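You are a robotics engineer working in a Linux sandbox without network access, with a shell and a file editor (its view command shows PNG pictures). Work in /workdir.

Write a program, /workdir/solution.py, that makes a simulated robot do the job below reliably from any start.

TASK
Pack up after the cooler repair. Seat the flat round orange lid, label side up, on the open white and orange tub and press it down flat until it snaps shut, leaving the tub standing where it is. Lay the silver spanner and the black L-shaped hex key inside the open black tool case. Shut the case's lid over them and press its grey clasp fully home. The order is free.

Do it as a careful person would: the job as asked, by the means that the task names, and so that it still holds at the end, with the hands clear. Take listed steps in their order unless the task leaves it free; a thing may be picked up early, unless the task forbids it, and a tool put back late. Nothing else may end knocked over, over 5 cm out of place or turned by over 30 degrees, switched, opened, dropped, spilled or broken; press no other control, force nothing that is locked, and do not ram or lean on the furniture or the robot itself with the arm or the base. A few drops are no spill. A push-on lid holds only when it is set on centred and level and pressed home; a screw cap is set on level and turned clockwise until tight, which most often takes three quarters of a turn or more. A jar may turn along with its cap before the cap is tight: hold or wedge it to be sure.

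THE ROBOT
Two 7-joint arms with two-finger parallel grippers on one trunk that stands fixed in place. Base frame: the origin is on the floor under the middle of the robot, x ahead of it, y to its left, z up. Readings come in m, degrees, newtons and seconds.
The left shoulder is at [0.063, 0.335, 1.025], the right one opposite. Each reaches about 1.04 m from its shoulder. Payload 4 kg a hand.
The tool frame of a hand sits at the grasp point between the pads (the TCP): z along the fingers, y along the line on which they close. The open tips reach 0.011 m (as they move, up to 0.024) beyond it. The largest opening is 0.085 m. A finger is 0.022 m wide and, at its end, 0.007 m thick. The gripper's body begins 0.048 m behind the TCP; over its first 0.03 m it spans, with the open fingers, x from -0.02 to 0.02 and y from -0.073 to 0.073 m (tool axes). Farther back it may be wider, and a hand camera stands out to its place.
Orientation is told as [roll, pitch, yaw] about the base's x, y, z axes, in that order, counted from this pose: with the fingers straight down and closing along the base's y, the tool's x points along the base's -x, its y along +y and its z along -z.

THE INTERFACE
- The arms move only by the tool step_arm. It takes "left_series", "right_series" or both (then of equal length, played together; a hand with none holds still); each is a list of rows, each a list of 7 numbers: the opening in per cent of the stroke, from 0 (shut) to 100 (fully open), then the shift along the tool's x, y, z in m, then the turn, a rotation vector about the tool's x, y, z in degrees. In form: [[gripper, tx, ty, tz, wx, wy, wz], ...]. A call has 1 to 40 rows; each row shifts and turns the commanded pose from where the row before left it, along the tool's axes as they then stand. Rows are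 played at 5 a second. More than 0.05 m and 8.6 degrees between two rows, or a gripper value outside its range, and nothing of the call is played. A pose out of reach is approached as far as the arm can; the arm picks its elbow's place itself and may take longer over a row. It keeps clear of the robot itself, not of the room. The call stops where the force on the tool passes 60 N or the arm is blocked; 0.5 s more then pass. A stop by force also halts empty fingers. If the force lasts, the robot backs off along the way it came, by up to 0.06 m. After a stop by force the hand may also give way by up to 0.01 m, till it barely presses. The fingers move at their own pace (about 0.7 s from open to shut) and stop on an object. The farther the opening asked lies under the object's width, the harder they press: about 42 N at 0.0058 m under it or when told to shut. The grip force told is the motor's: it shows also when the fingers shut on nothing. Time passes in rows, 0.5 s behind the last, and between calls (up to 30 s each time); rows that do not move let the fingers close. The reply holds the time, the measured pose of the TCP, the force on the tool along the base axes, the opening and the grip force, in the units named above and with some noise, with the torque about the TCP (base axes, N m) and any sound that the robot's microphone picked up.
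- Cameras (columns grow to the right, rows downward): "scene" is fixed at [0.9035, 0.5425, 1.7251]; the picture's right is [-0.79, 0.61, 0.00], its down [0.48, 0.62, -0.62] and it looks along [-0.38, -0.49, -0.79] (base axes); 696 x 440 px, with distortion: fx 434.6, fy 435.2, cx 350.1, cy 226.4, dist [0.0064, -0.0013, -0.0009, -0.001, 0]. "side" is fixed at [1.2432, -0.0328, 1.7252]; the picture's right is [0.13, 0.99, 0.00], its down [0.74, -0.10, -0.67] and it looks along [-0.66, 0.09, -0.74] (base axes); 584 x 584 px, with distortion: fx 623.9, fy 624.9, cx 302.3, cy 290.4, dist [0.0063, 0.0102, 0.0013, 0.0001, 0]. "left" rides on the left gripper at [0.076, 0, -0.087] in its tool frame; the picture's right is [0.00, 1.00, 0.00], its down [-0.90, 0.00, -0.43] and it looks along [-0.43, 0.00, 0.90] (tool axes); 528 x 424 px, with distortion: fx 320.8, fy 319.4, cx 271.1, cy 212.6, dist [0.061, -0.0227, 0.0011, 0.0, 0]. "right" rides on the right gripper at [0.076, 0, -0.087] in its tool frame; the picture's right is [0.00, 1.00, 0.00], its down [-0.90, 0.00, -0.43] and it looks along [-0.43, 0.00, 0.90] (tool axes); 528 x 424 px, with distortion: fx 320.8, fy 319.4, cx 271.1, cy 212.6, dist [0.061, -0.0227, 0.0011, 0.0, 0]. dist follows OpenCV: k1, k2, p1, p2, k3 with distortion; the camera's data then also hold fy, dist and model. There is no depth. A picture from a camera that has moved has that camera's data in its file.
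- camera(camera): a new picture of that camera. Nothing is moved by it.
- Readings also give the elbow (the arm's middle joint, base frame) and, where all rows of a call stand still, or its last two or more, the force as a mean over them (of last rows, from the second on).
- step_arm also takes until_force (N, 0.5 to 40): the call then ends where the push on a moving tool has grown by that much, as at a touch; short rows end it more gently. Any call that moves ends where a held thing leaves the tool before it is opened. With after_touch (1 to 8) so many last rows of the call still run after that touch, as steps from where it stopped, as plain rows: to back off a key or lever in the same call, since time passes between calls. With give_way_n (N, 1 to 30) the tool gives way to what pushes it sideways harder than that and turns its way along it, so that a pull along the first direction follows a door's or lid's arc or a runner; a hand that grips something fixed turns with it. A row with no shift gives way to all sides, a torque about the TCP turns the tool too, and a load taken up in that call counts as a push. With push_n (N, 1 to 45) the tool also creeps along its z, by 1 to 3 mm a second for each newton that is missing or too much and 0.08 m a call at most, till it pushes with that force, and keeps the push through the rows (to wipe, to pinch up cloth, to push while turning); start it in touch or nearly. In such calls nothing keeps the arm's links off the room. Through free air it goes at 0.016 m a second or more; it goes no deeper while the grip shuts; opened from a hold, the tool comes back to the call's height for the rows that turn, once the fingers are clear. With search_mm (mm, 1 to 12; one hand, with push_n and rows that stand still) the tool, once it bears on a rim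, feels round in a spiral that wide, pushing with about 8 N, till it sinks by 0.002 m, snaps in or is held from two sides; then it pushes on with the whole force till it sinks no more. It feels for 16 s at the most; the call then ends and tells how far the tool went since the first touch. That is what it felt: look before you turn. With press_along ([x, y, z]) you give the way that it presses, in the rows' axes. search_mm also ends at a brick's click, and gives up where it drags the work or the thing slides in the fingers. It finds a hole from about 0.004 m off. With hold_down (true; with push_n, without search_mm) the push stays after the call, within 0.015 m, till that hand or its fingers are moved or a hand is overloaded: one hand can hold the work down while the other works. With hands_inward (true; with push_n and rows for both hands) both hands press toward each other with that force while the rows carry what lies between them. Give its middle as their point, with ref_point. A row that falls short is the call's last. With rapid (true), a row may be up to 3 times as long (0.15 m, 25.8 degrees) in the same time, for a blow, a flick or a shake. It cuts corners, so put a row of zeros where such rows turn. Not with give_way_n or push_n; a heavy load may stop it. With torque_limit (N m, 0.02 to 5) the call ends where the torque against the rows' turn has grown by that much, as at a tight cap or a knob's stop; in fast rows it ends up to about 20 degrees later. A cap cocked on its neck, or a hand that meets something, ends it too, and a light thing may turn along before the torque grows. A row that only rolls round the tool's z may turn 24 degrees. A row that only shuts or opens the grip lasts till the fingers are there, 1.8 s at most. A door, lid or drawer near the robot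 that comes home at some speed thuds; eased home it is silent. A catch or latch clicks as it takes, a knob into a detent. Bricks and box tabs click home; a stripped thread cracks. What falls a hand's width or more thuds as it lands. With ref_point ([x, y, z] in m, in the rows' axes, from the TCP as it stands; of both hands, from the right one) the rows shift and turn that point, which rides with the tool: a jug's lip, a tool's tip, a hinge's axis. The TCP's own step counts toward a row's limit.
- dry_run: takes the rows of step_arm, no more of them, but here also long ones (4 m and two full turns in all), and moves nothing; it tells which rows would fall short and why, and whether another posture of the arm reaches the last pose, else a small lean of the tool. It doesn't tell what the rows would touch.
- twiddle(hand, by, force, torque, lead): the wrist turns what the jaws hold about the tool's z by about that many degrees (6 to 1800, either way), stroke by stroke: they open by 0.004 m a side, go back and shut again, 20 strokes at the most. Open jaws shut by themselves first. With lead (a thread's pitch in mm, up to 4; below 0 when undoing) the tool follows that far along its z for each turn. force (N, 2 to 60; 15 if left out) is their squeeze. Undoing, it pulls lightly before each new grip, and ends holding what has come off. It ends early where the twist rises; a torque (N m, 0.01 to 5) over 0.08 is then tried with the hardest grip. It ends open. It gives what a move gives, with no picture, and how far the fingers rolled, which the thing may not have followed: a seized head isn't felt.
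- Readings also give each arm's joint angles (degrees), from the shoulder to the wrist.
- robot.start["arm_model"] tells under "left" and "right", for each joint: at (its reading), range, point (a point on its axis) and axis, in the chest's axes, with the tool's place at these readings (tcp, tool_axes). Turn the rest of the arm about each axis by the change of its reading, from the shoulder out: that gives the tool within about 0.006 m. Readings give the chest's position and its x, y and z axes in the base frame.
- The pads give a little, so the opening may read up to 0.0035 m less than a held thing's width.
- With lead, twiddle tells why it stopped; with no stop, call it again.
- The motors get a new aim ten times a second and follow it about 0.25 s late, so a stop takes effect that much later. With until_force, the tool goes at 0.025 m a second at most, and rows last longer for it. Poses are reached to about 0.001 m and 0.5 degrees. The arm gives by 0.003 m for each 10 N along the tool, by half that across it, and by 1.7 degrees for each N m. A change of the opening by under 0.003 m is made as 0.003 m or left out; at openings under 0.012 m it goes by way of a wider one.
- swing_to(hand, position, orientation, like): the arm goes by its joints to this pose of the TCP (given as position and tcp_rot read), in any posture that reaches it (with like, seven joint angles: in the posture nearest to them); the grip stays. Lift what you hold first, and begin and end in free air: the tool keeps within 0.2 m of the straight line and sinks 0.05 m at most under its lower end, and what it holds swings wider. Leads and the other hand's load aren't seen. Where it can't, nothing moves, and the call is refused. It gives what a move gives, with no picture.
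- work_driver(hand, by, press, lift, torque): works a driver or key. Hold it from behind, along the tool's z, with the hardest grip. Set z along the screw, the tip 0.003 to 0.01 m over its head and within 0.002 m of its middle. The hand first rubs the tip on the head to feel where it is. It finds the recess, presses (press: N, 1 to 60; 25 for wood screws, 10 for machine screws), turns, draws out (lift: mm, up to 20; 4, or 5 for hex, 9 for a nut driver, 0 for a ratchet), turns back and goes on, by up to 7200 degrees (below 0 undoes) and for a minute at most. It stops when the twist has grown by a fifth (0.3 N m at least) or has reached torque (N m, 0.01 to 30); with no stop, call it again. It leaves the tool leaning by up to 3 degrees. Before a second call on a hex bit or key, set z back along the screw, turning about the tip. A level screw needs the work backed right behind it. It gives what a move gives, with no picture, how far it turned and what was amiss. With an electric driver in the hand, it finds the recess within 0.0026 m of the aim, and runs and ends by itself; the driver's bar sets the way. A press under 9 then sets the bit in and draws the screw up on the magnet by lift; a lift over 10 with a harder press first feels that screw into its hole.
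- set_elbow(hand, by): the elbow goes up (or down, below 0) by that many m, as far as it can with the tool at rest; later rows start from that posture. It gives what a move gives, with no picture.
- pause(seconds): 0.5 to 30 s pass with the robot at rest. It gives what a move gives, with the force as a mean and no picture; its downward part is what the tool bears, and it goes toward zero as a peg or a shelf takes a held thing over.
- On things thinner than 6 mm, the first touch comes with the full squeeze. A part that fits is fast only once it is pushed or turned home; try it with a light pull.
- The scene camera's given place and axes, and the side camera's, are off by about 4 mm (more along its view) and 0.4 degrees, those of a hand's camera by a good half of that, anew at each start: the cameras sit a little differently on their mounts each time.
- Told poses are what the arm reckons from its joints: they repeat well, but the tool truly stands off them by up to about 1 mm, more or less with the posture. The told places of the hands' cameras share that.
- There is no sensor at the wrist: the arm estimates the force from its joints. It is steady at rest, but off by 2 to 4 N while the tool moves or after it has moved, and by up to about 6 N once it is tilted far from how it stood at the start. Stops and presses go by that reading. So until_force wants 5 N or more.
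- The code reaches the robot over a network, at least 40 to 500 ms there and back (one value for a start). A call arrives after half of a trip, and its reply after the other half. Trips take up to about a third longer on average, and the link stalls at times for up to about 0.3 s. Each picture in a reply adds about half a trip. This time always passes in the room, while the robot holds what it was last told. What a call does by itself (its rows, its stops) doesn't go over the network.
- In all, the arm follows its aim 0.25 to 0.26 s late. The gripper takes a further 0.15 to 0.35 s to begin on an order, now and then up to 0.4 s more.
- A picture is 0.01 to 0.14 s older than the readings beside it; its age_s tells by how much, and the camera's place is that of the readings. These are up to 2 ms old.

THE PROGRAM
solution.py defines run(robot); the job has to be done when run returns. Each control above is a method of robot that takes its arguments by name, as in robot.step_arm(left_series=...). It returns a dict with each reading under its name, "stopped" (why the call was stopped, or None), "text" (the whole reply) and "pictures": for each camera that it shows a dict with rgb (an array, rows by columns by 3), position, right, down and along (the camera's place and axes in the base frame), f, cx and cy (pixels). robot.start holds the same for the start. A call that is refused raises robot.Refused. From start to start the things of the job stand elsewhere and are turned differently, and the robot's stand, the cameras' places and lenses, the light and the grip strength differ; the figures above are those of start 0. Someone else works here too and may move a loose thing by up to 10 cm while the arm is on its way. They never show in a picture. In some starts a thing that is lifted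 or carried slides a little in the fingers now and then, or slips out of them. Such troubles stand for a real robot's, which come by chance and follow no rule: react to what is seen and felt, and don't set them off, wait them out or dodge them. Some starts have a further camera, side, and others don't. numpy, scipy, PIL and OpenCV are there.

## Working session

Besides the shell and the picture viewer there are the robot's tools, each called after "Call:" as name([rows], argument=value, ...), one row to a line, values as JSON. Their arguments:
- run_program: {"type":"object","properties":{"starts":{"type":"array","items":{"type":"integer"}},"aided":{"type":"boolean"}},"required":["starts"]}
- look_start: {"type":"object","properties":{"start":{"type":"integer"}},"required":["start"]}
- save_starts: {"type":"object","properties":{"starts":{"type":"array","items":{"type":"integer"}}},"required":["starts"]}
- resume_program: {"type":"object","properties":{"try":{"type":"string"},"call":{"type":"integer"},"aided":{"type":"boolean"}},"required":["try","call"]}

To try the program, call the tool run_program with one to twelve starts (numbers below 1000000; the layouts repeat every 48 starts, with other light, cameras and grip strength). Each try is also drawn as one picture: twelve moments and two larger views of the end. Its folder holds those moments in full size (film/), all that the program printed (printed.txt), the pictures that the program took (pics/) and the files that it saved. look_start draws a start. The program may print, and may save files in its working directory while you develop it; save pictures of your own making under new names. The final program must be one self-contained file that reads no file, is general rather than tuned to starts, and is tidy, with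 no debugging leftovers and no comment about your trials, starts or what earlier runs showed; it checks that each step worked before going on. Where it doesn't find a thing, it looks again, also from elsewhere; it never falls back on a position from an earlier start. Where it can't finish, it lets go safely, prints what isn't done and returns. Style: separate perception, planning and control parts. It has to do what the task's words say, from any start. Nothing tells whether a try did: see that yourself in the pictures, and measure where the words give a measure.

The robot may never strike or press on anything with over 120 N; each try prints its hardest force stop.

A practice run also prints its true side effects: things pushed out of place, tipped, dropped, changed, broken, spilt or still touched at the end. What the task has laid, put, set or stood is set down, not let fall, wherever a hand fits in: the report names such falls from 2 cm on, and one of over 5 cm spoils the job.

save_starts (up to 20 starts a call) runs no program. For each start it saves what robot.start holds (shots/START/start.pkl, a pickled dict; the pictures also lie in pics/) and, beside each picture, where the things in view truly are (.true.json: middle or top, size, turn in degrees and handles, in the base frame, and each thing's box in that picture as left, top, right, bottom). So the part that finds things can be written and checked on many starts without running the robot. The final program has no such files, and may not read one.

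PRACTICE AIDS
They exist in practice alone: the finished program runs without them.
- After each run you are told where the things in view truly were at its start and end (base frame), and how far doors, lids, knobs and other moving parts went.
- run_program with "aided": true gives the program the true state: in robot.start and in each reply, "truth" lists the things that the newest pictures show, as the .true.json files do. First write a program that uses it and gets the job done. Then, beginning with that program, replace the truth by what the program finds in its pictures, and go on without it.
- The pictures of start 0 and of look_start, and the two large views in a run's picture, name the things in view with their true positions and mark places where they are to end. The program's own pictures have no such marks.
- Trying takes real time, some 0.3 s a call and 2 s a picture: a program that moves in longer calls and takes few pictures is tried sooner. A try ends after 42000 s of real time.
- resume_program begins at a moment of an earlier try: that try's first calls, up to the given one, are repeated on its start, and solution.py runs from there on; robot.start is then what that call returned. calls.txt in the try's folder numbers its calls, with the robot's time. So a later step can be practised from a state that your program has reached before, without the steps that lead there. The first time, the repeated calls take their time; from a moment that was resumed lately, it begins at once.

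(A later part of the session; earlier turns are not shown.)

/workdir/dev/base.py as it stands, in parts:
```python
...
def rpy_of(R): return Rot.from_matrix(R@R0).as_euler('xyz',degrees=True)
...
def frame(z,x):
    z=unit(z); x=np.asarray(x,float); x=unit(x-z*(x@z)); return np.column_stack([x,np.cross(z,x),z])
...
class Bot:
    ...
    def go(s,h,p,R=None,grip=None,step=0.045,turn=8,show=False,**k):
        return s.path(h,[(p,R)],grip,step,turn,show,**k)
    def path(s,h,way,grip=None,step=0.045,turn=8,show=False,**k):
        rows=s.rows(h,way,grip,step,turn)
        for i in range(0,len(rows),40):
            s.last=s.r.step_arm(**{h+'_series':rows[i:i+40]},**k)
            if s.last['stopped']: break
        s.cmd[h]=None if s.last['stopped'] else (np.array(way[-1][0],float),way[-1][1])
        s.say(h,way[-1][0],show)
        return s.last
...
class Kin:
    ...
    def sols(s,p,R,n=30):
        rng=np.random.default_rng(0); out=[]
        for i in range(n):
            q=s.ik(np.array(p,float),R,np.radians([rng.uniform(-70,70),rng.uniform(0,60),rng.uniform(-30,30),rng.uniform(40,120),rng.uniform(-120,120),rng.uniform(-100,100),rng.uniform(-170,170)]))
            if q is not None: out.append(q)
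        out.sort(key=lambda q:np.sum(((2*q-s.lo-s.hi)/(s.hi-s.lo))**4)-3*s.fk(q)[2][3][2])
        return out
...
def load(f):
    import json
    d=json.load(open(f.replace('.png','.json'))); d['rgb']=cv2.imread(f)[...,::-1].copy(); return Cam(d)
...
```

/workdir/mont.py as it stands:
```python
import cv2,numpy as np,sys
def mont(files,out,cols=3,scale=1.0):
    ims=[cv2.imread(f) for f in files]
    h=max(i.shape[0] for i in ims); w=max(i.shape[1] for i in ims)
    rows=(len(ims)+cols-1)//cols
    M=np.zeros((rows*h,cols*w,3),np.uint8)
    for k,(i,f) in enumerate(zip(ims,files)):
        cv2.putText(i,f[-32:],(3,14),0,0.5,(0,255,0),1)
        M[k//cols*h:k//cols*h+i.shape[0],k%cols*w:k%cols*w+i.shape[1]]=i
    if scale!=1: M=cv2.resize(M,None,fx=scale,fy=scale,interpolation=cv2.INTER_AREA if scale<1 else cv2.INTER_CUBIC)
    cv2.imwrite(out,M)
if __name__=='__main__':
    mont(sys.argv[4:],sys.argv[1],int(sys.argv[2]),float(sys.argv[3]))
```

Call:
run_program(starts=[1,9,18,29])

```text
start 1: the program ran to its end; ended at 21 s after 7 calls; force stops 0; side effects: none; picture: runs/014_start1/film.png
truly, at the start (base frame, m): hand cleaner tub middle [0.67, 0.438, 0.925], turned -98.0 degrees; spanner middle [0.742, -0.505, 0.883], turned 101.0 degrees; tool case top [0.834, 0.069, 0.884], turned -111.0 degrees; hex key middle [0.567, -0.313, 0.882], turned 97.0 degrees; tool case lid middle [0.872, 0.168, 1.01], turned to 92.1 degrees (shut 0.0, open 105.0); tool case clasp middle [0.792, -0.041, 0.889], turned to 75.0 degrees (shut 0.0, open 75.0)
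truly, at the end (base frame, m): hand cleaner tub middle [0.67, 0.438, 0.925], turned -98.0 degrees; spanner middle [0.742, -0.505, 0.883], turned 101.0 degrees; tool case top [0.834, 0.069, 0.884], turned -111.0 degrees; hex key middle [0.567, -0.313, 0.882], turned 97.0 degrees; tool case lid middle [0.872, 0.168, 1.01], turned to 92.1 degrees (shut 0.0, open 105.0); tool case clasp middle [0.792, -0.041, 0.889], turned to 75.0 degrees (shut 0.0, open 75.0)
truly, parts that move: tool case lid turns from 0 (shut) to 105 (open) degrees: 92.1 at the start, 92.1 to 92.1 on the way, 92.1 at the end; tool case clasp turns from 0 (shut) to 75 (open) degrees: 75 at the start, 75 to 75 on the way, 75 at the end
l 1.0 [0.3028, 0.5818, 1.2738] F [-0.5, -2.2, -0.5] w 0.0853  MISS  
r 2.4 [0.3615, -0.1029, 1.2706] F [0.0, -0.3, -1.0] w 0.0853  MISS  
l 9.8 [0.4395, 0.2697, 1.3298] F [-1.7, -1.5, -1.3] w 0.0853    
  q [0.6, -11.7, -10.7, 75.5, 4.9, 78.6, -11.0]
r 18.6 [0.4404, -0.2994, 1.3301] F [0.1, 0.6, -0.1] w 0.0853    
  q [-2.4, -12.2, -7.1, 75.9, 1.7, 78.5, -4.7]

start 9: the program ran to its end; ended at 19 s after 7 calls; force stops 0; side effects: none; picture: runs/014_start9/film.png
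truly, at the start (base frame, m): hand cleaner tub middle [0.639, 0.303, 0.925], turned 69.0 degrees; spanner middle [0.53, -0.403, 0.883], turned -30.0 degrees; tool case top [0.535, 0.025, 0.884], turned -148.0 degrees; hex key middle [0.441, -0.28, 0.882], turned 17.0 degrees; tool case lid middle [0.626, 0.081, 1.01], turned to 92.1 degrees (shut 0.0, open 105.0); tool case clasp middle [0.435, -0.037, 0.889], turned to 75.0 degrees (shut 0.0, open 75.0); tool case middle [0.523, 0.038, 0.893], turned -148.0 degrees
truly, at the end (base frame, m): hand cleaner tub middle [0.639, 0.303, 0.925], turned 69.0 degrees; spanner middle [0.53, -0.403, 0.883], turned -30.0 degrees; tool case top [0.535, 0.025, 0.884], turned -148.0 degrees; hex key middle [0.441, -0.28, 0.882], turned 17.0 degrees; tool case lid middle [0.626, 0.081, 1.01], turned to 92.1 degrees (shut 0.0, open 105.0); tool case clasp middle [0.435, -0.037, 0.889], turned to 75.0 degrees (shut 0.0, open 75.0); lid middle [0.47, 0.32, 0.885], turned -90.0 degrees
truly, parts that move: tool case lid turns from 0 (shut) to 105 (open) degrees: 92.1 at the start, 92.1 to 92.1 on the way, 92.1 at the end; tool case clasp turns from 0 (shut) to 75 (open) degrees: 75 at the start, 75 to 75 on the way, 75 at the end
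l 1.1 [0.307, 0.5784, 1.2761] F [-0.4, 1.3, 0.3] w 0.0851  MISS  
r 2.2 [0.3412, -0.1576, 1.2788] F [-1.4, -0.1, -0.3] w 0.0851  MISS  
l 9.4 [0.4394, 0.2702, 1.3303] F [-0.8, 1.9, 1.1] w 0.0851    
  q [-1.7, -11.6, -12.1, 75.2, 4.2, 78.8, -10.6]
r 18.1 [0.4397, -0.2994, 1.3298] F [0.2, 1.7, -0.8] w 0.0851    
  q [-3.2, -12.4, -7.4, 76.1, 1.2, 78.3, -4.2]

start 18: the program ran to its end; ended at 20 s after 7 calls; force stops 0; side effects: none; picture: runs/014_start18/film.png
truly, at the start (base frame, m): hand cleaner tub middle [0.617, 0.458, 0.925], turned 171.0 degrees; spanner middle [0.746, -0.582, 0.883], turned -144.0 degrees; tool case top [0.665, -0.162, 0.884], turned -169.0 degrees; hex key middle [0.54, -0.596, 0.882], turned 123.0 degrees; tool case lid middle [0.769, -0.141, 1.01], turned to 92.1 degrees (shut 0.0, open 105.0); tool case clasp middle [0.55, -0.185, 0.889], turned to 75.0 degrees (shut 0.0, open 75.0); lid middle [0.52, 0.22, 0.885], turned -90.0 degrees
truly, at the end (base frame, m): hand cleaner tub middle [0.617, 0.458, 0.925], turned 171.0 degrees; spanner middle [0.746, -0.582, 0.883], turned -144.0 degrees; tool case top [0.665, -0.162, 0.884], turned -169.0 degrees; hex key middle [0.54, -0.596, 0.882], turned 123.0 degrees; tool case lid middle [0.769, -0.141, 1.01], turned to 92.1 degrees (shut 0.0, open 105.0); tool case clasp middle [0.55, -0.185, 0.889], turned to 75.0 degrees (shut 0.0, open 75.0)
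truly, parts that move: tool case lid turns from 0 (shut) to 105 (open) degrees: 92.1 at the start, 92.1 to 92.1 on the way, 92.1 at the end; tool case clasp turns from 0 (shut) to 75 (open) degrees: 75 at the start, 75 to 75 on the way, 75 at the end
l 1.1 [0.3619, 0.1002, 1.2701] F [-0.6, 1.0, 0.1] w 0.0853  MISS  
r 1.9 [0.299, -0.2289, 1.2803] F [0.3, 0.6, -0.1] w 0.0853  MISS  
l 10.5 [0.44, 0.27, 1.3301] F [-4.3, 2.4, 0.3] w 0.0853    
  q [-0.2, -11.5, -11.6, 75.2, 5.3, 78.9, -11.2]
r 19.2 [0.4394, -0.3005, 1.3296] F [-1.0, -0.6, 1.7] w 0.0853    
  q [-2.7, -12.6, -7.1, 76.4, 1.5, 78.0, -4.5]

start 29: the program ran to its end; ended at 22 s after 7 calls; force stops 0; side effects: none; picture: runs/014_start29/film.png
truly, at the start (base frame, m): hand cleaner tub middle [0.513, 0.427, 0.925], turned -102.0 degrees; spanner middle [0.589, -0.489, 0.883], turned 116.0 degrees; tool case top [0.517, 0.074, 0.884], turned -51.0 degrees; hex key middle [0.424, -0.154, 0.882], turned 13.0 degrees; tool case lid middle [0.45, 0.157, 1.01], turned to 92.1 degrees (shut 0.0, open 105.0); tool case clasp middle [0.591, -0.018, 0.889], turned to 75.0 degrees (shut 0.0, open 75.0); lid middle [0.37, 0.32, 0.885], turned -90.0 degrees; tool case middle [0.505, 0.06, 0.893], turned -51.0 degrees
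truly, at the end (base frame, m): hand cleaner tub middle [0.513, 0.427, 0.925], turned -102.0 degrees; spanner middle [0.589, -0.489, 0.883], turned 116.0 degrees; tool case top [0.517, 0.074, 0.884], turned -51.0 degrees; hex key middle [0.424, -0.154, 0.882], turned 13.0 degrees; tool case lid middle [0.45, 0.157, 1.01], turned to 92.1 degrees (shut 0.0, open 105.0); tool case clasp middle [0.591, -0.018, 0.889], turned to 75.0 degrees (shut 0.0, open 75.0)
truly, parts that move: tool case lid turns from 0 (shut) to 105 (open) degrees: 92.1 at the start, 92.1 to 92.1 on the way, 92.1 at the end; tool case clasp turns from 0 (shut) to 75 (open) degrees: 75 at the start, 75 to 75 on the way, 75 at the end
l 1.1 [0.3325, 0.1765, 1.2815] F [-1.0, -0.8, -0.8] w 0.0852  MISS  
r 2.4 [0.3594, -0.1077, 1.2717] F [-0.2, 1.0, 0.1] w 0.0852  MISS  
l 11.7 [0.4396, 0.2696, 1.3304] F [0.1, -1.0, 1.9] w 0.0852    
  q [-0.8, -11.5, -12.0, 75.2, 5.1, 78.9, -11.1]
r 20.3 [0.44, -0.3, 1.3303] F [-0.3, 1.4, 3.3] w 0.0852    
  q [-2.0, -12.2, -6.7, 75.9, 1.8, 78.5, -4.7]
```

```bash
cd /workdir && ls runs/014_start1/pics; python3 mont.py tmp/m1.png 4 0.9 $(for n in 1 9 18 29; do ls runs/014_start$n/pics/*left.png | tail -1; done) $(for n in 1 9 18 29; do ls runs/014_start$n/pics/*right.png | tail -1; done)
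```

```text
000_left.json
000_left.png
000_right.json
000_right.png
000_scene.json
000_scene.png
000_side.json
000_side.png
007_left.json
007_left.png
008_right.json
008_right.png
009_scene.json
009_scene.png
```

View /workdir/tmp/m1.png

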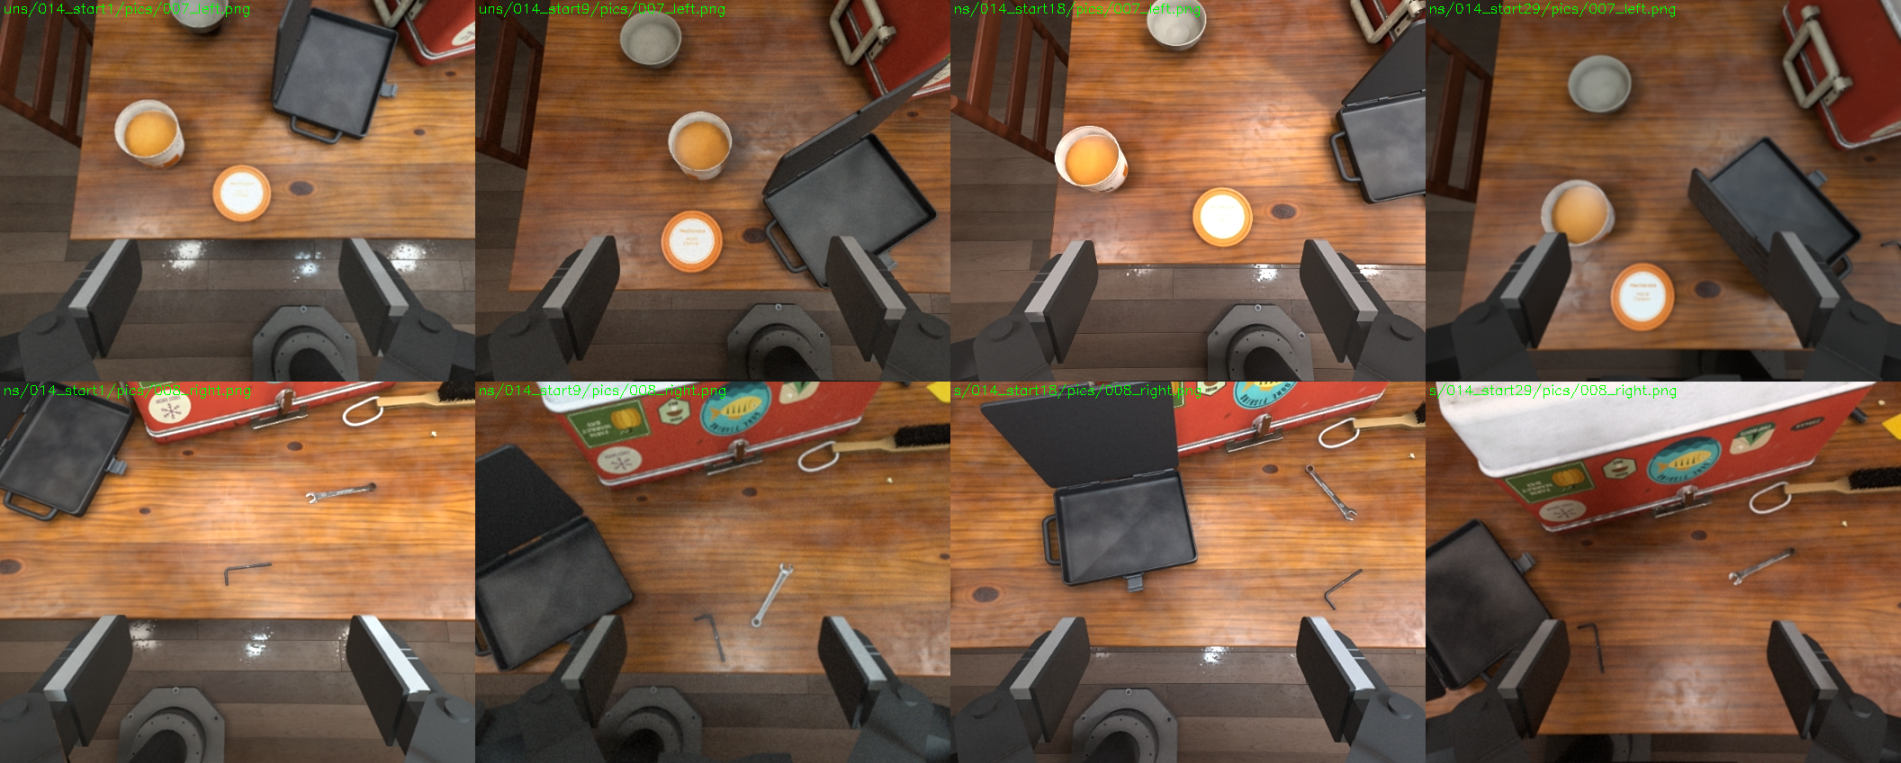

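```bash
cd /workdir && cat > dev/e8.py <<'E'
import json
def run(robot):
    b=Bot(robot); b.say=lambda *a,**k:None; T={}
    a=np.radians(43); R=frame([np.sin(a),0,-np.cos(a)],[1,0,0])
    def look(h):
        r=robot.camera(camera=h)
        for t in r.get('truth',[]): T[t['name']+('' if t['name']!='tool case' or 'top' in t else ' body')]=t
    for h,y in(('right',-0.38),('left',0.32)):
        k=Kin(robot.start,h); q=k.sols([0.46,y,1.35],R)[0]
        b.last=robot.swing_to(hand=h,position=[0.46,y,1.35],orientation=[float(x) for x in rpy_of(R)],like=[float(x) for x in np.degrees(q)]); look(h)
    b.go('left',[0.46,0,1.35],R); look('left'); look('scene')
    json.dump(T,open('truth.json','w'))
E
cat dev/base.py dev/e8.py > solution.py
```

```text
(no output)
```

Call:
run_program(starts=[0,1,2,3,4,5,6,7,8,9,10,11], aided=true)

```text
start 0: the program ran to its end; ended at 20 s after 7 calls; force stops 0; side effects: none; picture: runs/015_start0/film.png
truly, at the start (base frame, m): hand cleaner tub middle [0.891, 0.255, 0.925], turned 29.0 degrees; spanner middle [0.73, -0.285, 0.883], turned 25.0 degrees; tool case top [0.646, 0.104, 0.884], turned -73.0 degrees; hex key middle [0.575, -0.242, 0.882], turned -22.0 degrees; tool case lid middle [0.615, 0.206, 1.01], turned to 92.1 degrees (shut 0.0, open 105.0); tool case clasp middle [0.68, -0.009, 0.889], turned to 75.0 degrees (shut 0.0, open 75.0); lid middle [0.57, 0.32, 0.885], turned -90.0 degrees
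truly, at the end (base frame, m): hand cleaner tub middle [0.891, 0.255, 0.925], turned 29.0 degrees; spanner middle [0.73, -0.285, 0.883], turned 25.0 degrees; tool case top [0.646, 0.104, 0.884], turned -73.0 degrees; hex key middle [0.575, -0.242, 0.882], turned -22.0 degrees; tool case lid middle [0.615, 0.206, 1.01], turned to 92.1 degrees (shut 0.0, open 105.0); tool case clasp middle [0.68, -0.009, 0.889], turned to 75.0 degrees (shut 0.0, open 75.0)
truly, parts that move: tool case lid turns from 0 (shut) to 105 (open) degrees: 92.1 at the start, 92.1 to 92.1 on the way, 92.1 at the end; tool case clasp turns from 0 (shut) to 75 (open) degrees: 75 at the start, 75 to 75 on the way, 75 at the end

start 1: the program ran to its end; ended at 22 s after 7 calls; force stops 0; side effects: none; picture: runs/015_start1/film.png
truly, at the start (base frame, m): hand cleaner tub middle [0.67, 0.438, 0.925], turned -98.0 degrees; spanner middle [0.742, -0.505, 0.883], turned 101.0 degrees; tool case top [0.834, 0.069, 0.884], turned -111.0 degrees; hex key middle [0.567, -0.313, 0.882], turned 97.0 degrees; tool case lid middle [0.872, 0.168, 1.01], turned to 92.1 degrees (shut 0.0, open 105.0); tool case clasp middle [0.792, -0.041, 0.889], turned to 75.0 degrees (shut 0.0, open 75.0)
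truly, at the end (base frame, m): hand cleaner tub middle [0.67, 0.438, 0.925], turned -98.0 degrees; spanner middle [0.742, -0.505, 0.883], turned 101.0 degrees; tool case top [0.834, 0.069, 0.884], turned -111.0 degrees; hex key middle [0.567, -0.313, 0.882], turned 97.0 degrees; tool case lid middle [0.872, 0.168, 1.01], turned to 92.1 degrees (shut 0.0, open 105.0); tool case clasp middle [0.792, -0.041, 0.889], turned to 75.0 degrees (shut 0.0, open 75.0)
truly, parts that move: tool case lid turns from 0 (shut) to 105 (open) degrees: 92.1 at the start, 92.1 to 92.1 on the way, 92.1 at the end; tool case clasp turns from 0 (shut) to 75 (open) degrees: 75 at the start, 75 to 75 on the way, 75 at the end

start 2: the program ran to its end; ended at 20 s after 7 calls; force stops 0; side effects: none; picture: runs/015_start2/film.png
truly, at the start (base frame, m): hand cleaner tub middle [0.616, 0.463, 0.925], turned 3.0 degrees; spanner middle [0.845, -0.46, 0.883], turned -165.0 degrees; tool case top [0.579, -0.092, 0.884], turned -10.0 degrees; hex key middle [0.77, -0.318, 0.882], turned 138.0 degrees; tool case lid middle [0.474, -0.073, 1.01], turned to 92.1 degrees (shut 0.0, open 105.0); tool case clasp middle [0.695, -0.113, 0.889], turned to 75.0 degrees (shut 0.0, open 75.0); lid middle [0.57, 0.27, 0.885], turned -90.0 degrees; tool case middle [0.579, -0.11, 0.893], turned -10.0 degrees
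truly, at the end (base frame, m): hand cleaner tub middle [0.616, 0.463, 0.925], turned 3.0 degrees; spanner middle [0.845, -0.46, 0.883], turned -165.0 degrees; tool case top [0.579, -0.092, 0.884], turned -10.0 degrees; hex key middle [0.77, -0.318, 0.882], turned 138.0 degrees; tool case lid middle [0.474, -0.073, 1.01], turned to 92.1 degrees (shut 0.0, open 105.0); tool case clasp middle [0.695, -0.113, 0.889], turned to 75.0 degrees (shut 0.0, open 75.0)
truly, parts that move: tool case lid turns from 0 (shut) to 105 (open) degrees: 92.1 at the start, 92.1 to 92.1 on the way, 92.1 at the end; tool case clasp turns from 0 (shut) to 75 (open) degrees: 75 at the start, 75 to 75 on the way, 75 at the end

start 3: the program ran to its end; ended at 20 s after 7 calls; force stops 0; side effects: none; picture: runs/015_start3/film.png
truly, at the start (base frame, m): hand cleaner tub middle [0.75, 0.282, 0.925], turned 104.0 degrees; spanner middle [0.771, -0.16, 0.883], turned 15.0 degrees; tool case top [0.592, 0.042, 0.884], turned 80.0 degrees; hex key middle [0.626, -0.305, 0.882], turned 28.0 degrees; tool case lid middle [0.574, -0.063, 1.01], turned to 92.1 degrees (shut 0.0, open 105.0); tool case clasp middle [0.612, 0.158, 0.889], turned to 75.0 degrees (shut 0.0, open 75.0); tool case middle [0.61, 0.042, 0.893], turned 80.0 degrees; lid middle [0.57, 0.32, 0.885], turned -90.0 degrees
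truly, at the end (base frame, m): hand cleaner tub middle [0.75, 0.282, 0.925], turned 104.0 degrees; spanner middle [0.771, -0.16, 0.883], turned 15.0 degrees; tool case top [0.592, 0.042, 0.884], turned 80.0 degrees; hex key middle [0.626, -0.305, 0.882], turned 28.0 degrees; tool case lid middle [0.574, -0.063, 1.01], turned to 92.1 degrees (shut 0.0, open 105.0); tool case clasp middle [0.612, 0.158, 0.889], turned to 75.0 degrees (shut 0.0, open 75.0)
truly, parts that move: tool case lid turns from 0 (shut) to 105 (open) degrees: 92.1 at the start, 92.1 to 92.1 on the way, 92.1 at the end; tool case clasp turns from 0 (shut) to 75 (open) degrees: 75 at the start, 75 to 75 on the way, 75 at the end

start 4: the program ran to its end; ended at 19 s after 7 calls; force stops 0; side effects: none; picture: runs/015_start4/film.png
truly, at the start (base frame, m): hand cleaner tub middle [0.808, 0.218, 0.925], turned 70.0 degrees; spanner middle [0.726, -0.235, 0.883], turned 163.0 degrees; tool case top [0.543, 0.046, 0.884], turned -23.0 degrees; hex key middle [0.72, -0.43, 0.882], turned 49.0 degrees; tool case lid middle [0.424, 0.096, 1.006], turned to 105.0 degrees (shut 0.0, open 105.0); tool case clasp middle [0.651, 0.0, 0.889], turned to 75.0 degrees (shut 0.0, open 75.0); lid middle [0.52, 0.32, 0.885], turned -90.0 degrees; tool case middle [0.539, 0.028, 0.893], turned -23.0 degrees
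truly, at the end (base frame, m): hand cleaner tub middle [0.808, 0.218, 0.925], turned 70.0 degrees; spanner middle [0.726, -0.235, 0.883], turned 163.0 degrees; tool case top [0.543, 0.046, 0.884], turned -23.0 degrees; hex key middle [0.72, -0.43, 0.882], turned 49.0 degrees; tool case lid middle [0.424, 0.096, 1.006], turned to 105.0 degrees (shut 0.0, open 105.0); tool case clasp middle [0.651, 0.0, 0.889], turned to 75.0 degrees (shut 0.0, open 75.0)
truly, parts that move: tool case lid turns from 0 (shut) to 105 (open) degrees: 105 at the start, 105 to 105 on the way, 105 at the end; tool case clasp turns from 0 (shut) to 75 (open) degrees: 75 at the start, 75 to 75 on the way, 75 at the end

start 5: the program ran to its end; ended at 19 s after 7 calls; force stops 0; side effects: none; picture: runs/015_start5/film.png
truly, at the start (base frame, m): hand cleaner tub middle [0.696, 0.323, 0.925], turned 56.0 degrees; spanner middle [0.658, -0.431, 0.883], turned -75.0 degrees; tool case top [0.624, -0.092, 0.884], turned 95.0 degrees; hex key middle [0.607, -0.273, 0.882], turned -120.0 degrees; tool case lid middle [0.634, -0.198, 1.01], turned to 92.1 degrees (shut 0.0, open 105.0); tool case clasp middle [0.613, 0.025, 0.889], turned to 75.0 degrees (shut 0.0, open 75.0)
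truly, at the end (base frame, m): hand cleaner tub middle [0.696, 0.323, 0.925], turned 56.0 degrees; spanner middle [0.658, -0.431, 0.883], turned -75.0 degrees; tool case top [0.624, -0.092, 0.884], turned 95.0 degrees; hex key middle [0.607, -0.273, 0.882], turned -120.0 degrees; tool case lid middle [0.634, -0.198, 1.01], turned to 92.1 degrees (shut 0.0, open 105.0); tool case clasp middle [0.613, 0.025, 0.889], turned to 75.0 degrees (shut 0.0, open 75.0)
truly, parts that move: tool case lid turns from 0 (shut) to 105 (open) degrees: 92.1 at the start, 92.1 to 92.1 on the way, 92.1 at the end; tool case clasp turns from 0 (shut) to 75 (open) degrees: 75 at the start, 75 to 75 on the way, 75 at the end

start 6: the program ran to its end; ended at 20 s after 7 calls; force stops 0; side effects: none; picture: runs/015_start6/film.png
truly, at the start (base frame, m): hand cleaner tub middle [0.581, 0.433, 0.925], turned 84.0 degrees; spanner middle [0.708, -0.427, 0.883], turned 175.0 degrees; tool case top [0.75, -0.001, 0.884], turned 91.0 degrees; hex key middle [0.554, -0.395, 0.882], turned -161.0 degrees; tool case lid middle [0.751, -0.108, 1.01], turned to 92.1 degrees (shut 0.0, open 105.0); tool case clasp middle [0.748, 0.117, 0.889], turned to 75.0 degrees (shut 0.0, open 75.0); lid middle [0.52, 0.22, 0.885], turned -90.0 degrees
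truly, at the end (base frame, m): hand cleaner tub middle [0.581, 0.433, 0.925], turned 84.0 degrees; spanner middle [0.708, -0.427, 0.883], turned 175.0 degrees; tool case top [0.75, -0.001, 0.884], turned 91.0 degrees; hex key middle [0.554, -0.395, 0.882], turned -161.0 degrees; tool case lid middle [0.751, -0.108, 1.01], turned to 92.1 degrees (shut 0.0, open 105.0); tool case clasp middle [0.748, 0.117, 0.889], turned to 75.0 degrees (shut 0.0, open 75.0)
truly, parts that move: tool case lid turns from 0 (shut) to 105 (open) degrees: 92.1 at the start, 92.1 to 92.1 on the way, 92.1 at the end; tool case clasp turns from 0 (shut) to 75 (open) degrees: 75 at the start, 75 to 75 on the way, 75 at the end

start 7: the program ran to its end; ended at 20 s after 7 calls; force stops 0; side effects: none; picture: runs/015_start7/film.png
truly, at the start (base frame, m): hand cleaner tub middle [0.665, 0.276, 0.925], turned -98.0 degrees; spanner middle [0.789, -0.264, 0.883], turned 117.0 degrees; tool case top [0.671, 0.002, 0.884], turned 155.0 degrees; hex key middle [0.59, -0.281, 0.882], turned 71.0 degrees; tool case lid middle [0.768, -0.043, 1.01], turned to 92.1 degrees (shut 0.0, open 105.0); tool case clasp middle [0.564, 0.051, 0.889], turned to 75.0 degrees (shut 0.0, open 75.0); lid middle [0.52, 0.27, 0.885], turned -90.0 degrees
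truly, at the end (base frame, m): hand cleaner tub middle [0.665, 0.276, 0.925], turned -98.0 degrees; spanner middle [0.789, -0.264, 0.883], turned 117.0 degrees; tool case top [0.671, 0.002, 0.884], turned 155.0 degrees; hex key middle [0.59, -0.281, 0.882], turned 71.0 degrees; tool case lid middle [0.768, -0.043, 1.01], turned to 92.1 degrees (shut 0.0, open 105.0); tool case clasp middle [0.564, 0.051, 0.889], turned to 75.0 degrees (shut 0.0, open 75.0)
truly, parts that move: tool case lid turns from 0 (shut) to 105 (open) degrees: 92.1 at the start, 92.1 to 92.1 on the way, 92.1 at the end; tool case clasp turns from 0 (shut) to 75 (open) degrees: 75 at the start, 75 to 75 on the way, 75 at the end

start 8: the program ran to its end; ended at 19 s after 7 calls; force stops 0; side effects: none; picture: runs/015_start8/film.png
truly, at the start (base frame, m): hand cleaner tub middle [0.563, 0.48, 0.925], turned 58.0 degrees; spanner middle [0.462, -0.335, 0.883], turned -64.0 degrees; tool case top [0.735, 0.1, 0.884], turned 1.0 degrees; hex key middle [0.579, -0.336, 0.882], turned -60.0 degrees; tool case lid middle [0.629, 0.099, 1.01], turned to 92.1 degrees (shut 0.0, open 105.0); tool case clasp middle [0.853, 0.101, 0.889], turned to 75.0 degrees (shut 0.0, open 75.0); lid middle [0.52, 0.27, 0.885], turned -90.0 degrees
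truly, at the end (base frame, m): hand cleaner tub middle [0.563, 0.48, 0.925], turned 58.0 degrees; spanner middle [0.462, -0.335, 0.883], turned -64.0 degrees; tool case top [0.735, 0.1, 0.884], turned 1.0 degrees; hex key middle [0.579, -0.336, 0.882], turned -60.0 degrees; tool case lid middle [0.629, 0.099, 1.01], turned to 92.1 degrees (shut 0.0, open 105.0); tool case clasp middle [0.853, 0.101, 0.889], turned to 75.0 degrees (shut 0.0, open 75.0)
truly, parts that move: tool case lid turns from 0 (shut) to 105 (open) degrees: 92.1 at the start, 92.1 to 92.1 on the way, 92.1 at the end; tool case clasp turns from 0 (shut) to 75 (open) degrees: 75 at the start, 75 to 75 on the way, 75 at the end

start 9: the program ran to its end; ended at 19 s after 7 calls; force stops 0; side effects: none; picture: runs/015_start9/film.png
truly, at the start (base frame, m): hand cleaner tub middle [0.639, 0.303, 0.925], turned 69.0 degrees; spanner middle [0.53, -0.403, 0.883], turned -30.0 degrees; tool case top [0.535, 0.025, 0.884], turned -148.0 degrees; hex key middle [0.441, -0.28, 0.882], turned 17.0 degrees; tool case lid middle [0.626, 0.081, 1.01], turned to 92.1 degrees (shut 0.0, open 105.0); tool case clasp middle [0.435, -0.037, 0.889], turned to 75.0 degrees (shut 0.0, open 75.0); tool case middle [0.523, 0.038, 0.893], turned -148.0 degrees
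truly, at the end (base frame, m): hand cleaner tub middle [0.639, 0.303, 0.925], turned 69.0 degrees; spanner middle [0.53, -0.403, 0.883], turned -30.0 degrees; tool case top [0.535, 0.025, 0.884], turned -148.0 degrees; hex key middle [0.441, -0.28, 0.882], turned 17.0 degrees; tool case lid middle [0.626, 0.081, 1.01], turned to 92.1 degrees (shut 0.0, open 105.0); tool case clasp middle [0.435, -0.037, 0.889], turned to 75.0 degrees (shut 0.0, open 75.0)
truly, parts that move: tool case lid turns from 0 (shut) to 105 (open) degrees: 92.1 at the start, 92.1 to 92.1 on the way, 92.1 at the end; tool case clasp turns from 0 (shut) to 75 (open) degrees: 75 at the start, 75 to 75 on the way, 75 at the end

start 10: the program ran to its end; ended at 20 s after 7 calls; force stops 0; side effects: none; picture: runs/015_start10/film.png
truly, at the start (base frame, m): hand cleaner tub middle [0.623, 0.368, 0.925], turned -5.0 degrees; spanner middle [0.609, -0.485, 0.883], turned 45.0 degrees; tool case top [0.729, 0.025, 0.884], turned -4.0 degrees; hex key middle [0.609, -0.349, 0.882], turned -110.0 degrees; tool case lid middle [0.623, 0.031, 1.01], turned to 92.1 degrees (shut 0.0, open 105.0); tool case clasp middle [0.846, 0.018, 0.889], turned to 75.0 degrees (shut 0.0, open 75.0); lid middle [0.52, 0.22, 0.885], turned -90.0 degrees
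truly, at the end (base frame, m): hand cleaner tub middle [0.623, 0.368, 0.925], turned -5.0 degrees; spanner middle [0.609, -0.485, 0.883], turned 45.0 degrees; tool case top [0.729, 0.025, 0.884], turned -4.0 degrees; hex key middle [0.609, -0.349, 0.882], turned -110.0 degrees; tool case lid middle [0.623, 0.031, 1.01], turned to 92.1 degrees (shut 0.0, open 105.0); tool case clasp middle [0.846, 0.018, 0.889], turned to 75.0 degrees (shut 0.0, open 75.0)
truly, parts that move: tool case lid turns from 0 (shut) to 105 (open) degrees: 92.1 at the start, 92.1 to 92.1 on the way, 92.1 at the end; tool case clasp turns from 0 (shut) to 75 (open) degrees: 75 at the start, 75 to 75 on the way, 75 at the end

start 11: the program ran to its end; ended at 21 s after 7 calls; force stops 0; side effects: none; picture: runs/015_start11/film.png
truly, at the start (base frame, m): hand cleaner tub middle [0.61, 0.407, 0.925], turned -170.0 degrees; spanner middle [0.597, -0.409, 0.883], turned 69.0 degrees; tool case top [0.517, 0.038, 0.884], turned 70.0 degrees; hex key middle [0.474, -0.466, 0.882], turned -157.0 degrees; tool case lid middle [0.48, -0.062, 1.01], turned to 92.1 degrees (shut 0.0, open 105.0); tool case clasp middle [0.558, 0.148, 0.889], turned to 75.0 degrees (shut 0.0, open 75.0); lid middle [0.47, 0.32, 0.885], turned -90.0 degrees; tool case middle [0.535, 0.035, 0.893], turned 70.0 degrees
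truly, at the end (base frame, m): hand cleaner tub middle [0.61, 0.407, 0.925], turned -170.0 degrees; spanner middle [0.597, -0.409, 0.883], turned 69.0 degrees; tool case top [0.517, 0.038, 0.884], turned 70.0 degrees; hex key middle [0.474, -0.466, 0.882], turned -157.0 degrees; tool case lid middle [0.48, -0.062, 1.01], turned to 92.1 degrees (shut 0.0, open 105.0); tool case clasp middle [0.558, 0.148, 0.889], turned to 75.0 degrees (shut 0.0, open 75.0)
truly, parts that move: tool case lid turns from 0 (shut) to 105 (open) degrees: 92.1 at the start, 92.1 to 92.1 on the way, 92.1 at the end; tool case clasp turns from 0 (shut) to 75 (open) degrees: 75 at the start, 75 to 75 on the way, 75 at the end
```

```bash
cd /workdir && cat > dev/t_feat.py <<'E'
import sys,glob; sys.path.insert(0,'/workdir/dev')
from base import *
rows=[]
for n in (0,3,7,9,10):
    fs=sorted(glob.glob(f'runs/015_start{n}/pics/00[1-9]_*t.png')); r=[]
    for f in (fs[0],fs[1]):
        c=load(f); I=cv2.GaussianBlur(c.rgb.astype(np.float32),(0,0),0.7)+6
        w=np.log(I[...,0]/I[...,2]); m=np.median(w[60:260]); print(n,round(float(m),2),np.median(c.rgb[60:260],axis=(0,1)))
        r+=[c.rgb[...,::-1],cv2.applyColorMap(np.clip(w/m*170,0,255).astype(np.uint8),cv2.COLORMAP_TURBO)]
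    rows.append(np.hstack(r)[:360])
cv2.imwrite('tmp/m1.png',cv2.resize(np.vstack(rows),None,fx=0.9,fy=0.9,interpolation=cv2.INTER_AREA))
E
python3 dev/t_feat.py
```

```text
0 0.92 [205. 135.  78.]
0 0.9 [188. 118.  66.]
3 0.89 [162. 102.  58.]
3 0.76 [176. 109.  70.]
7 0.81 [128.  82.  53.]
7 0.59 [101.  81.  54.]
9 0.85 [124.  78.  46.]
9 0.8 [122.  79.  49.]
10 0.95 [126.  75.  44.]
10 0.76 [112.  76.  46.]
```

View /workdir/tmp/m1.png

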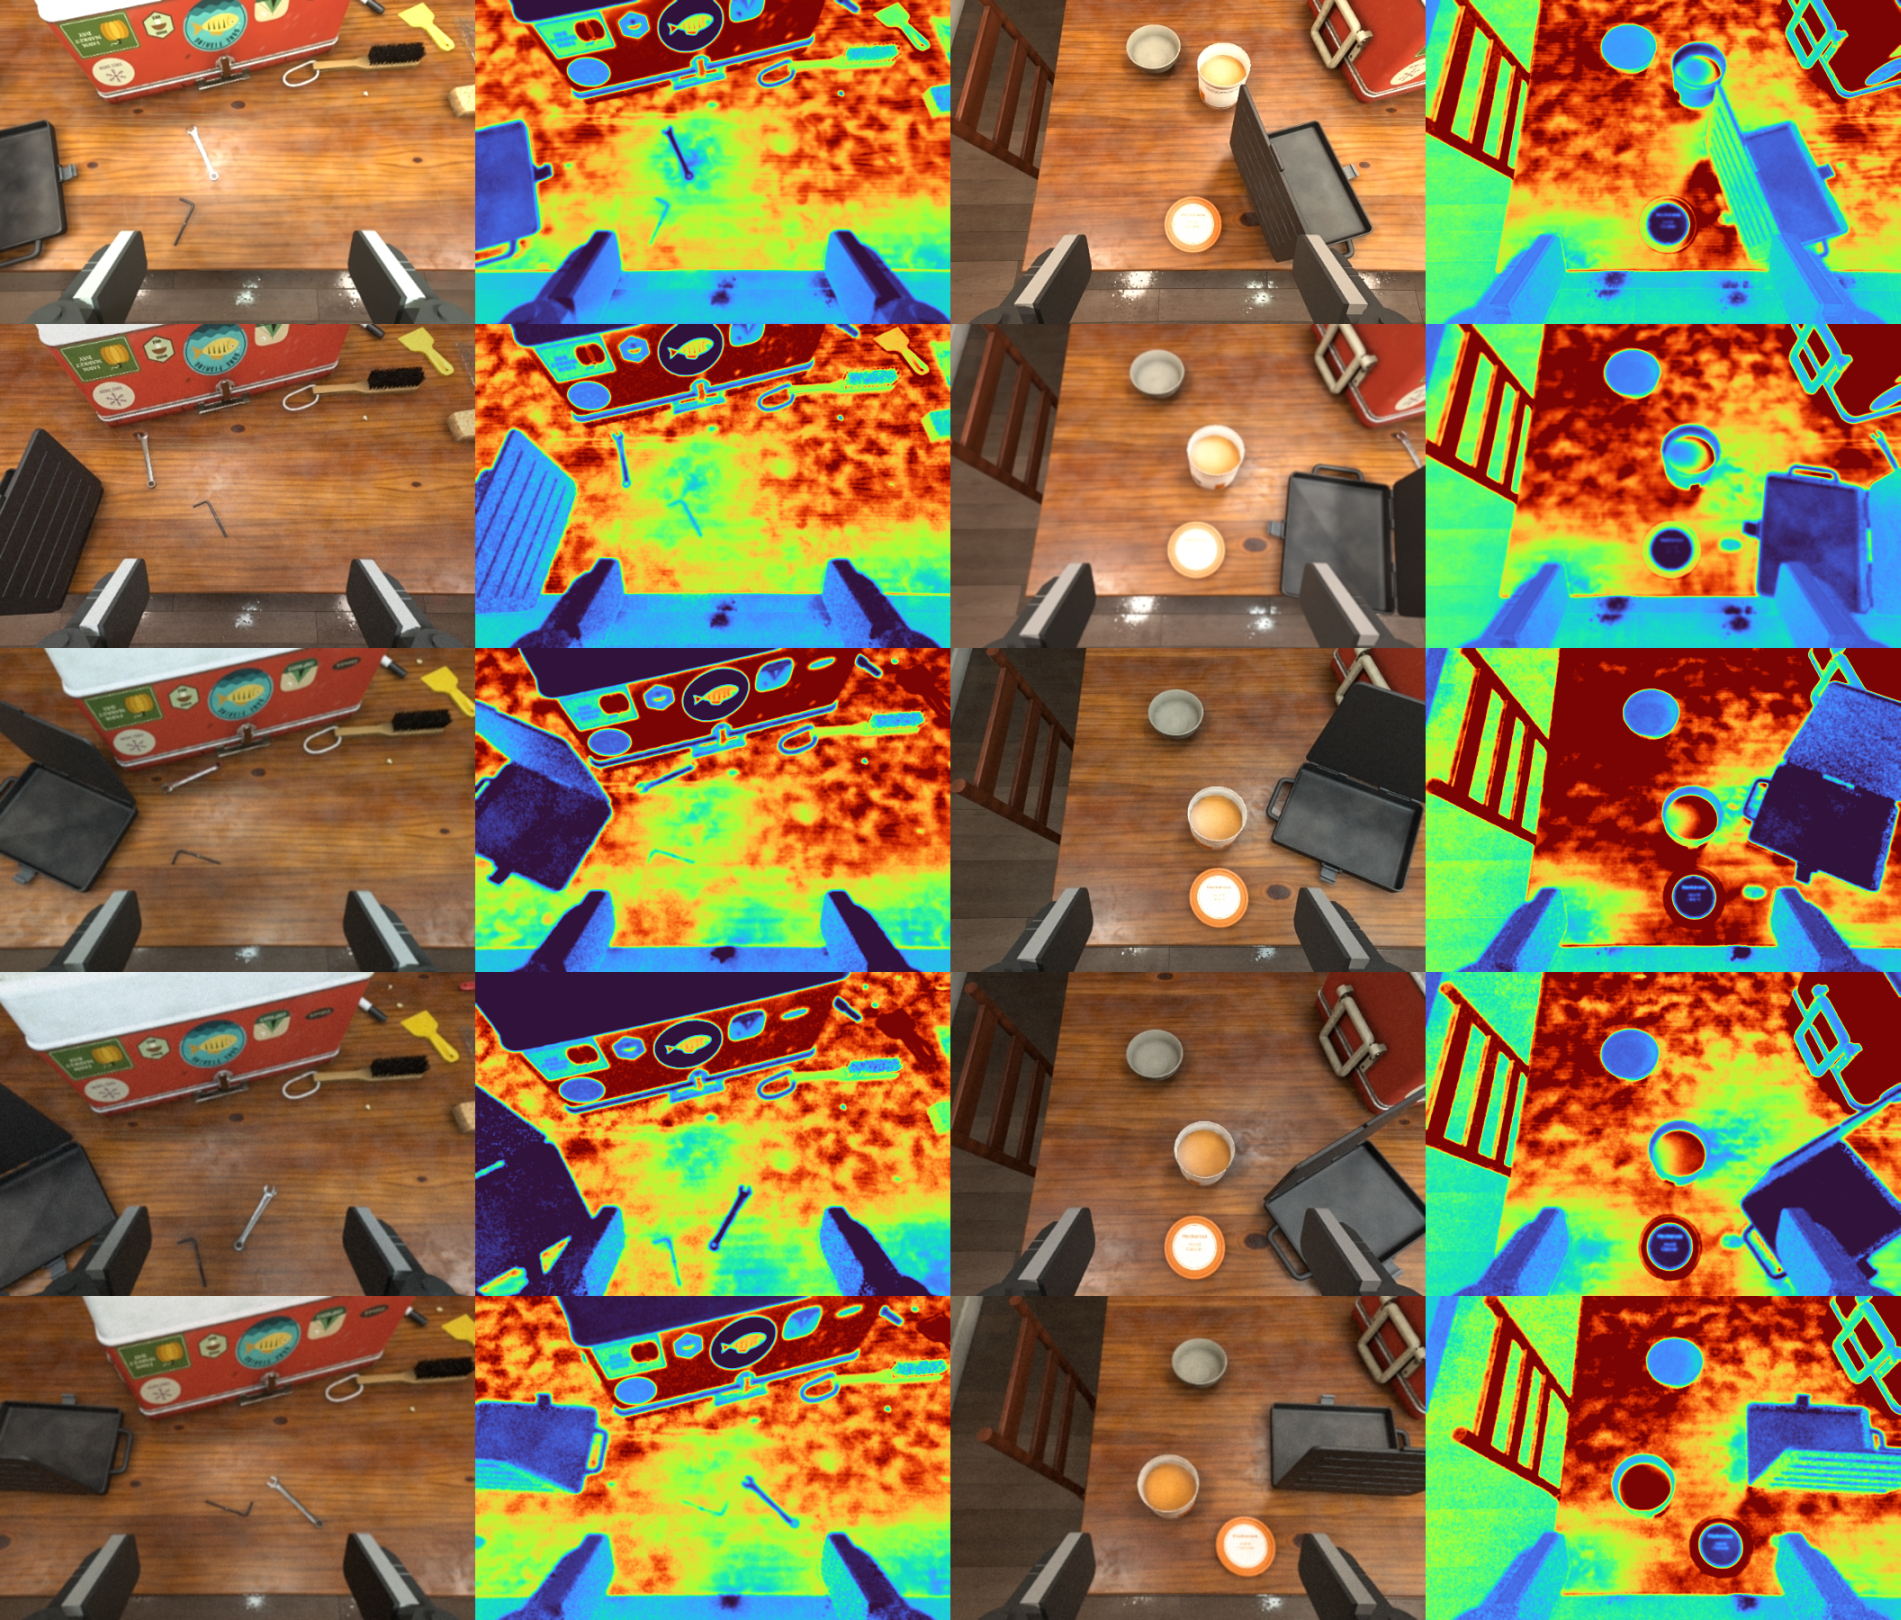

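```bash
cd /workdir && sed -i 's/w=np.log(I\[...,0\]\/I\[...,2\]); m=np.median(w\[60:260\]); print.*/w=I[...,0]-I[...,2]; m=np.percentile(w[60:260],70)/; s/for n in (0,3,7,9,10)/for n in (0,3,7,9)/' dev/t_feat.py && python3 dev/t_feat.py
```

```text
(no output)
```

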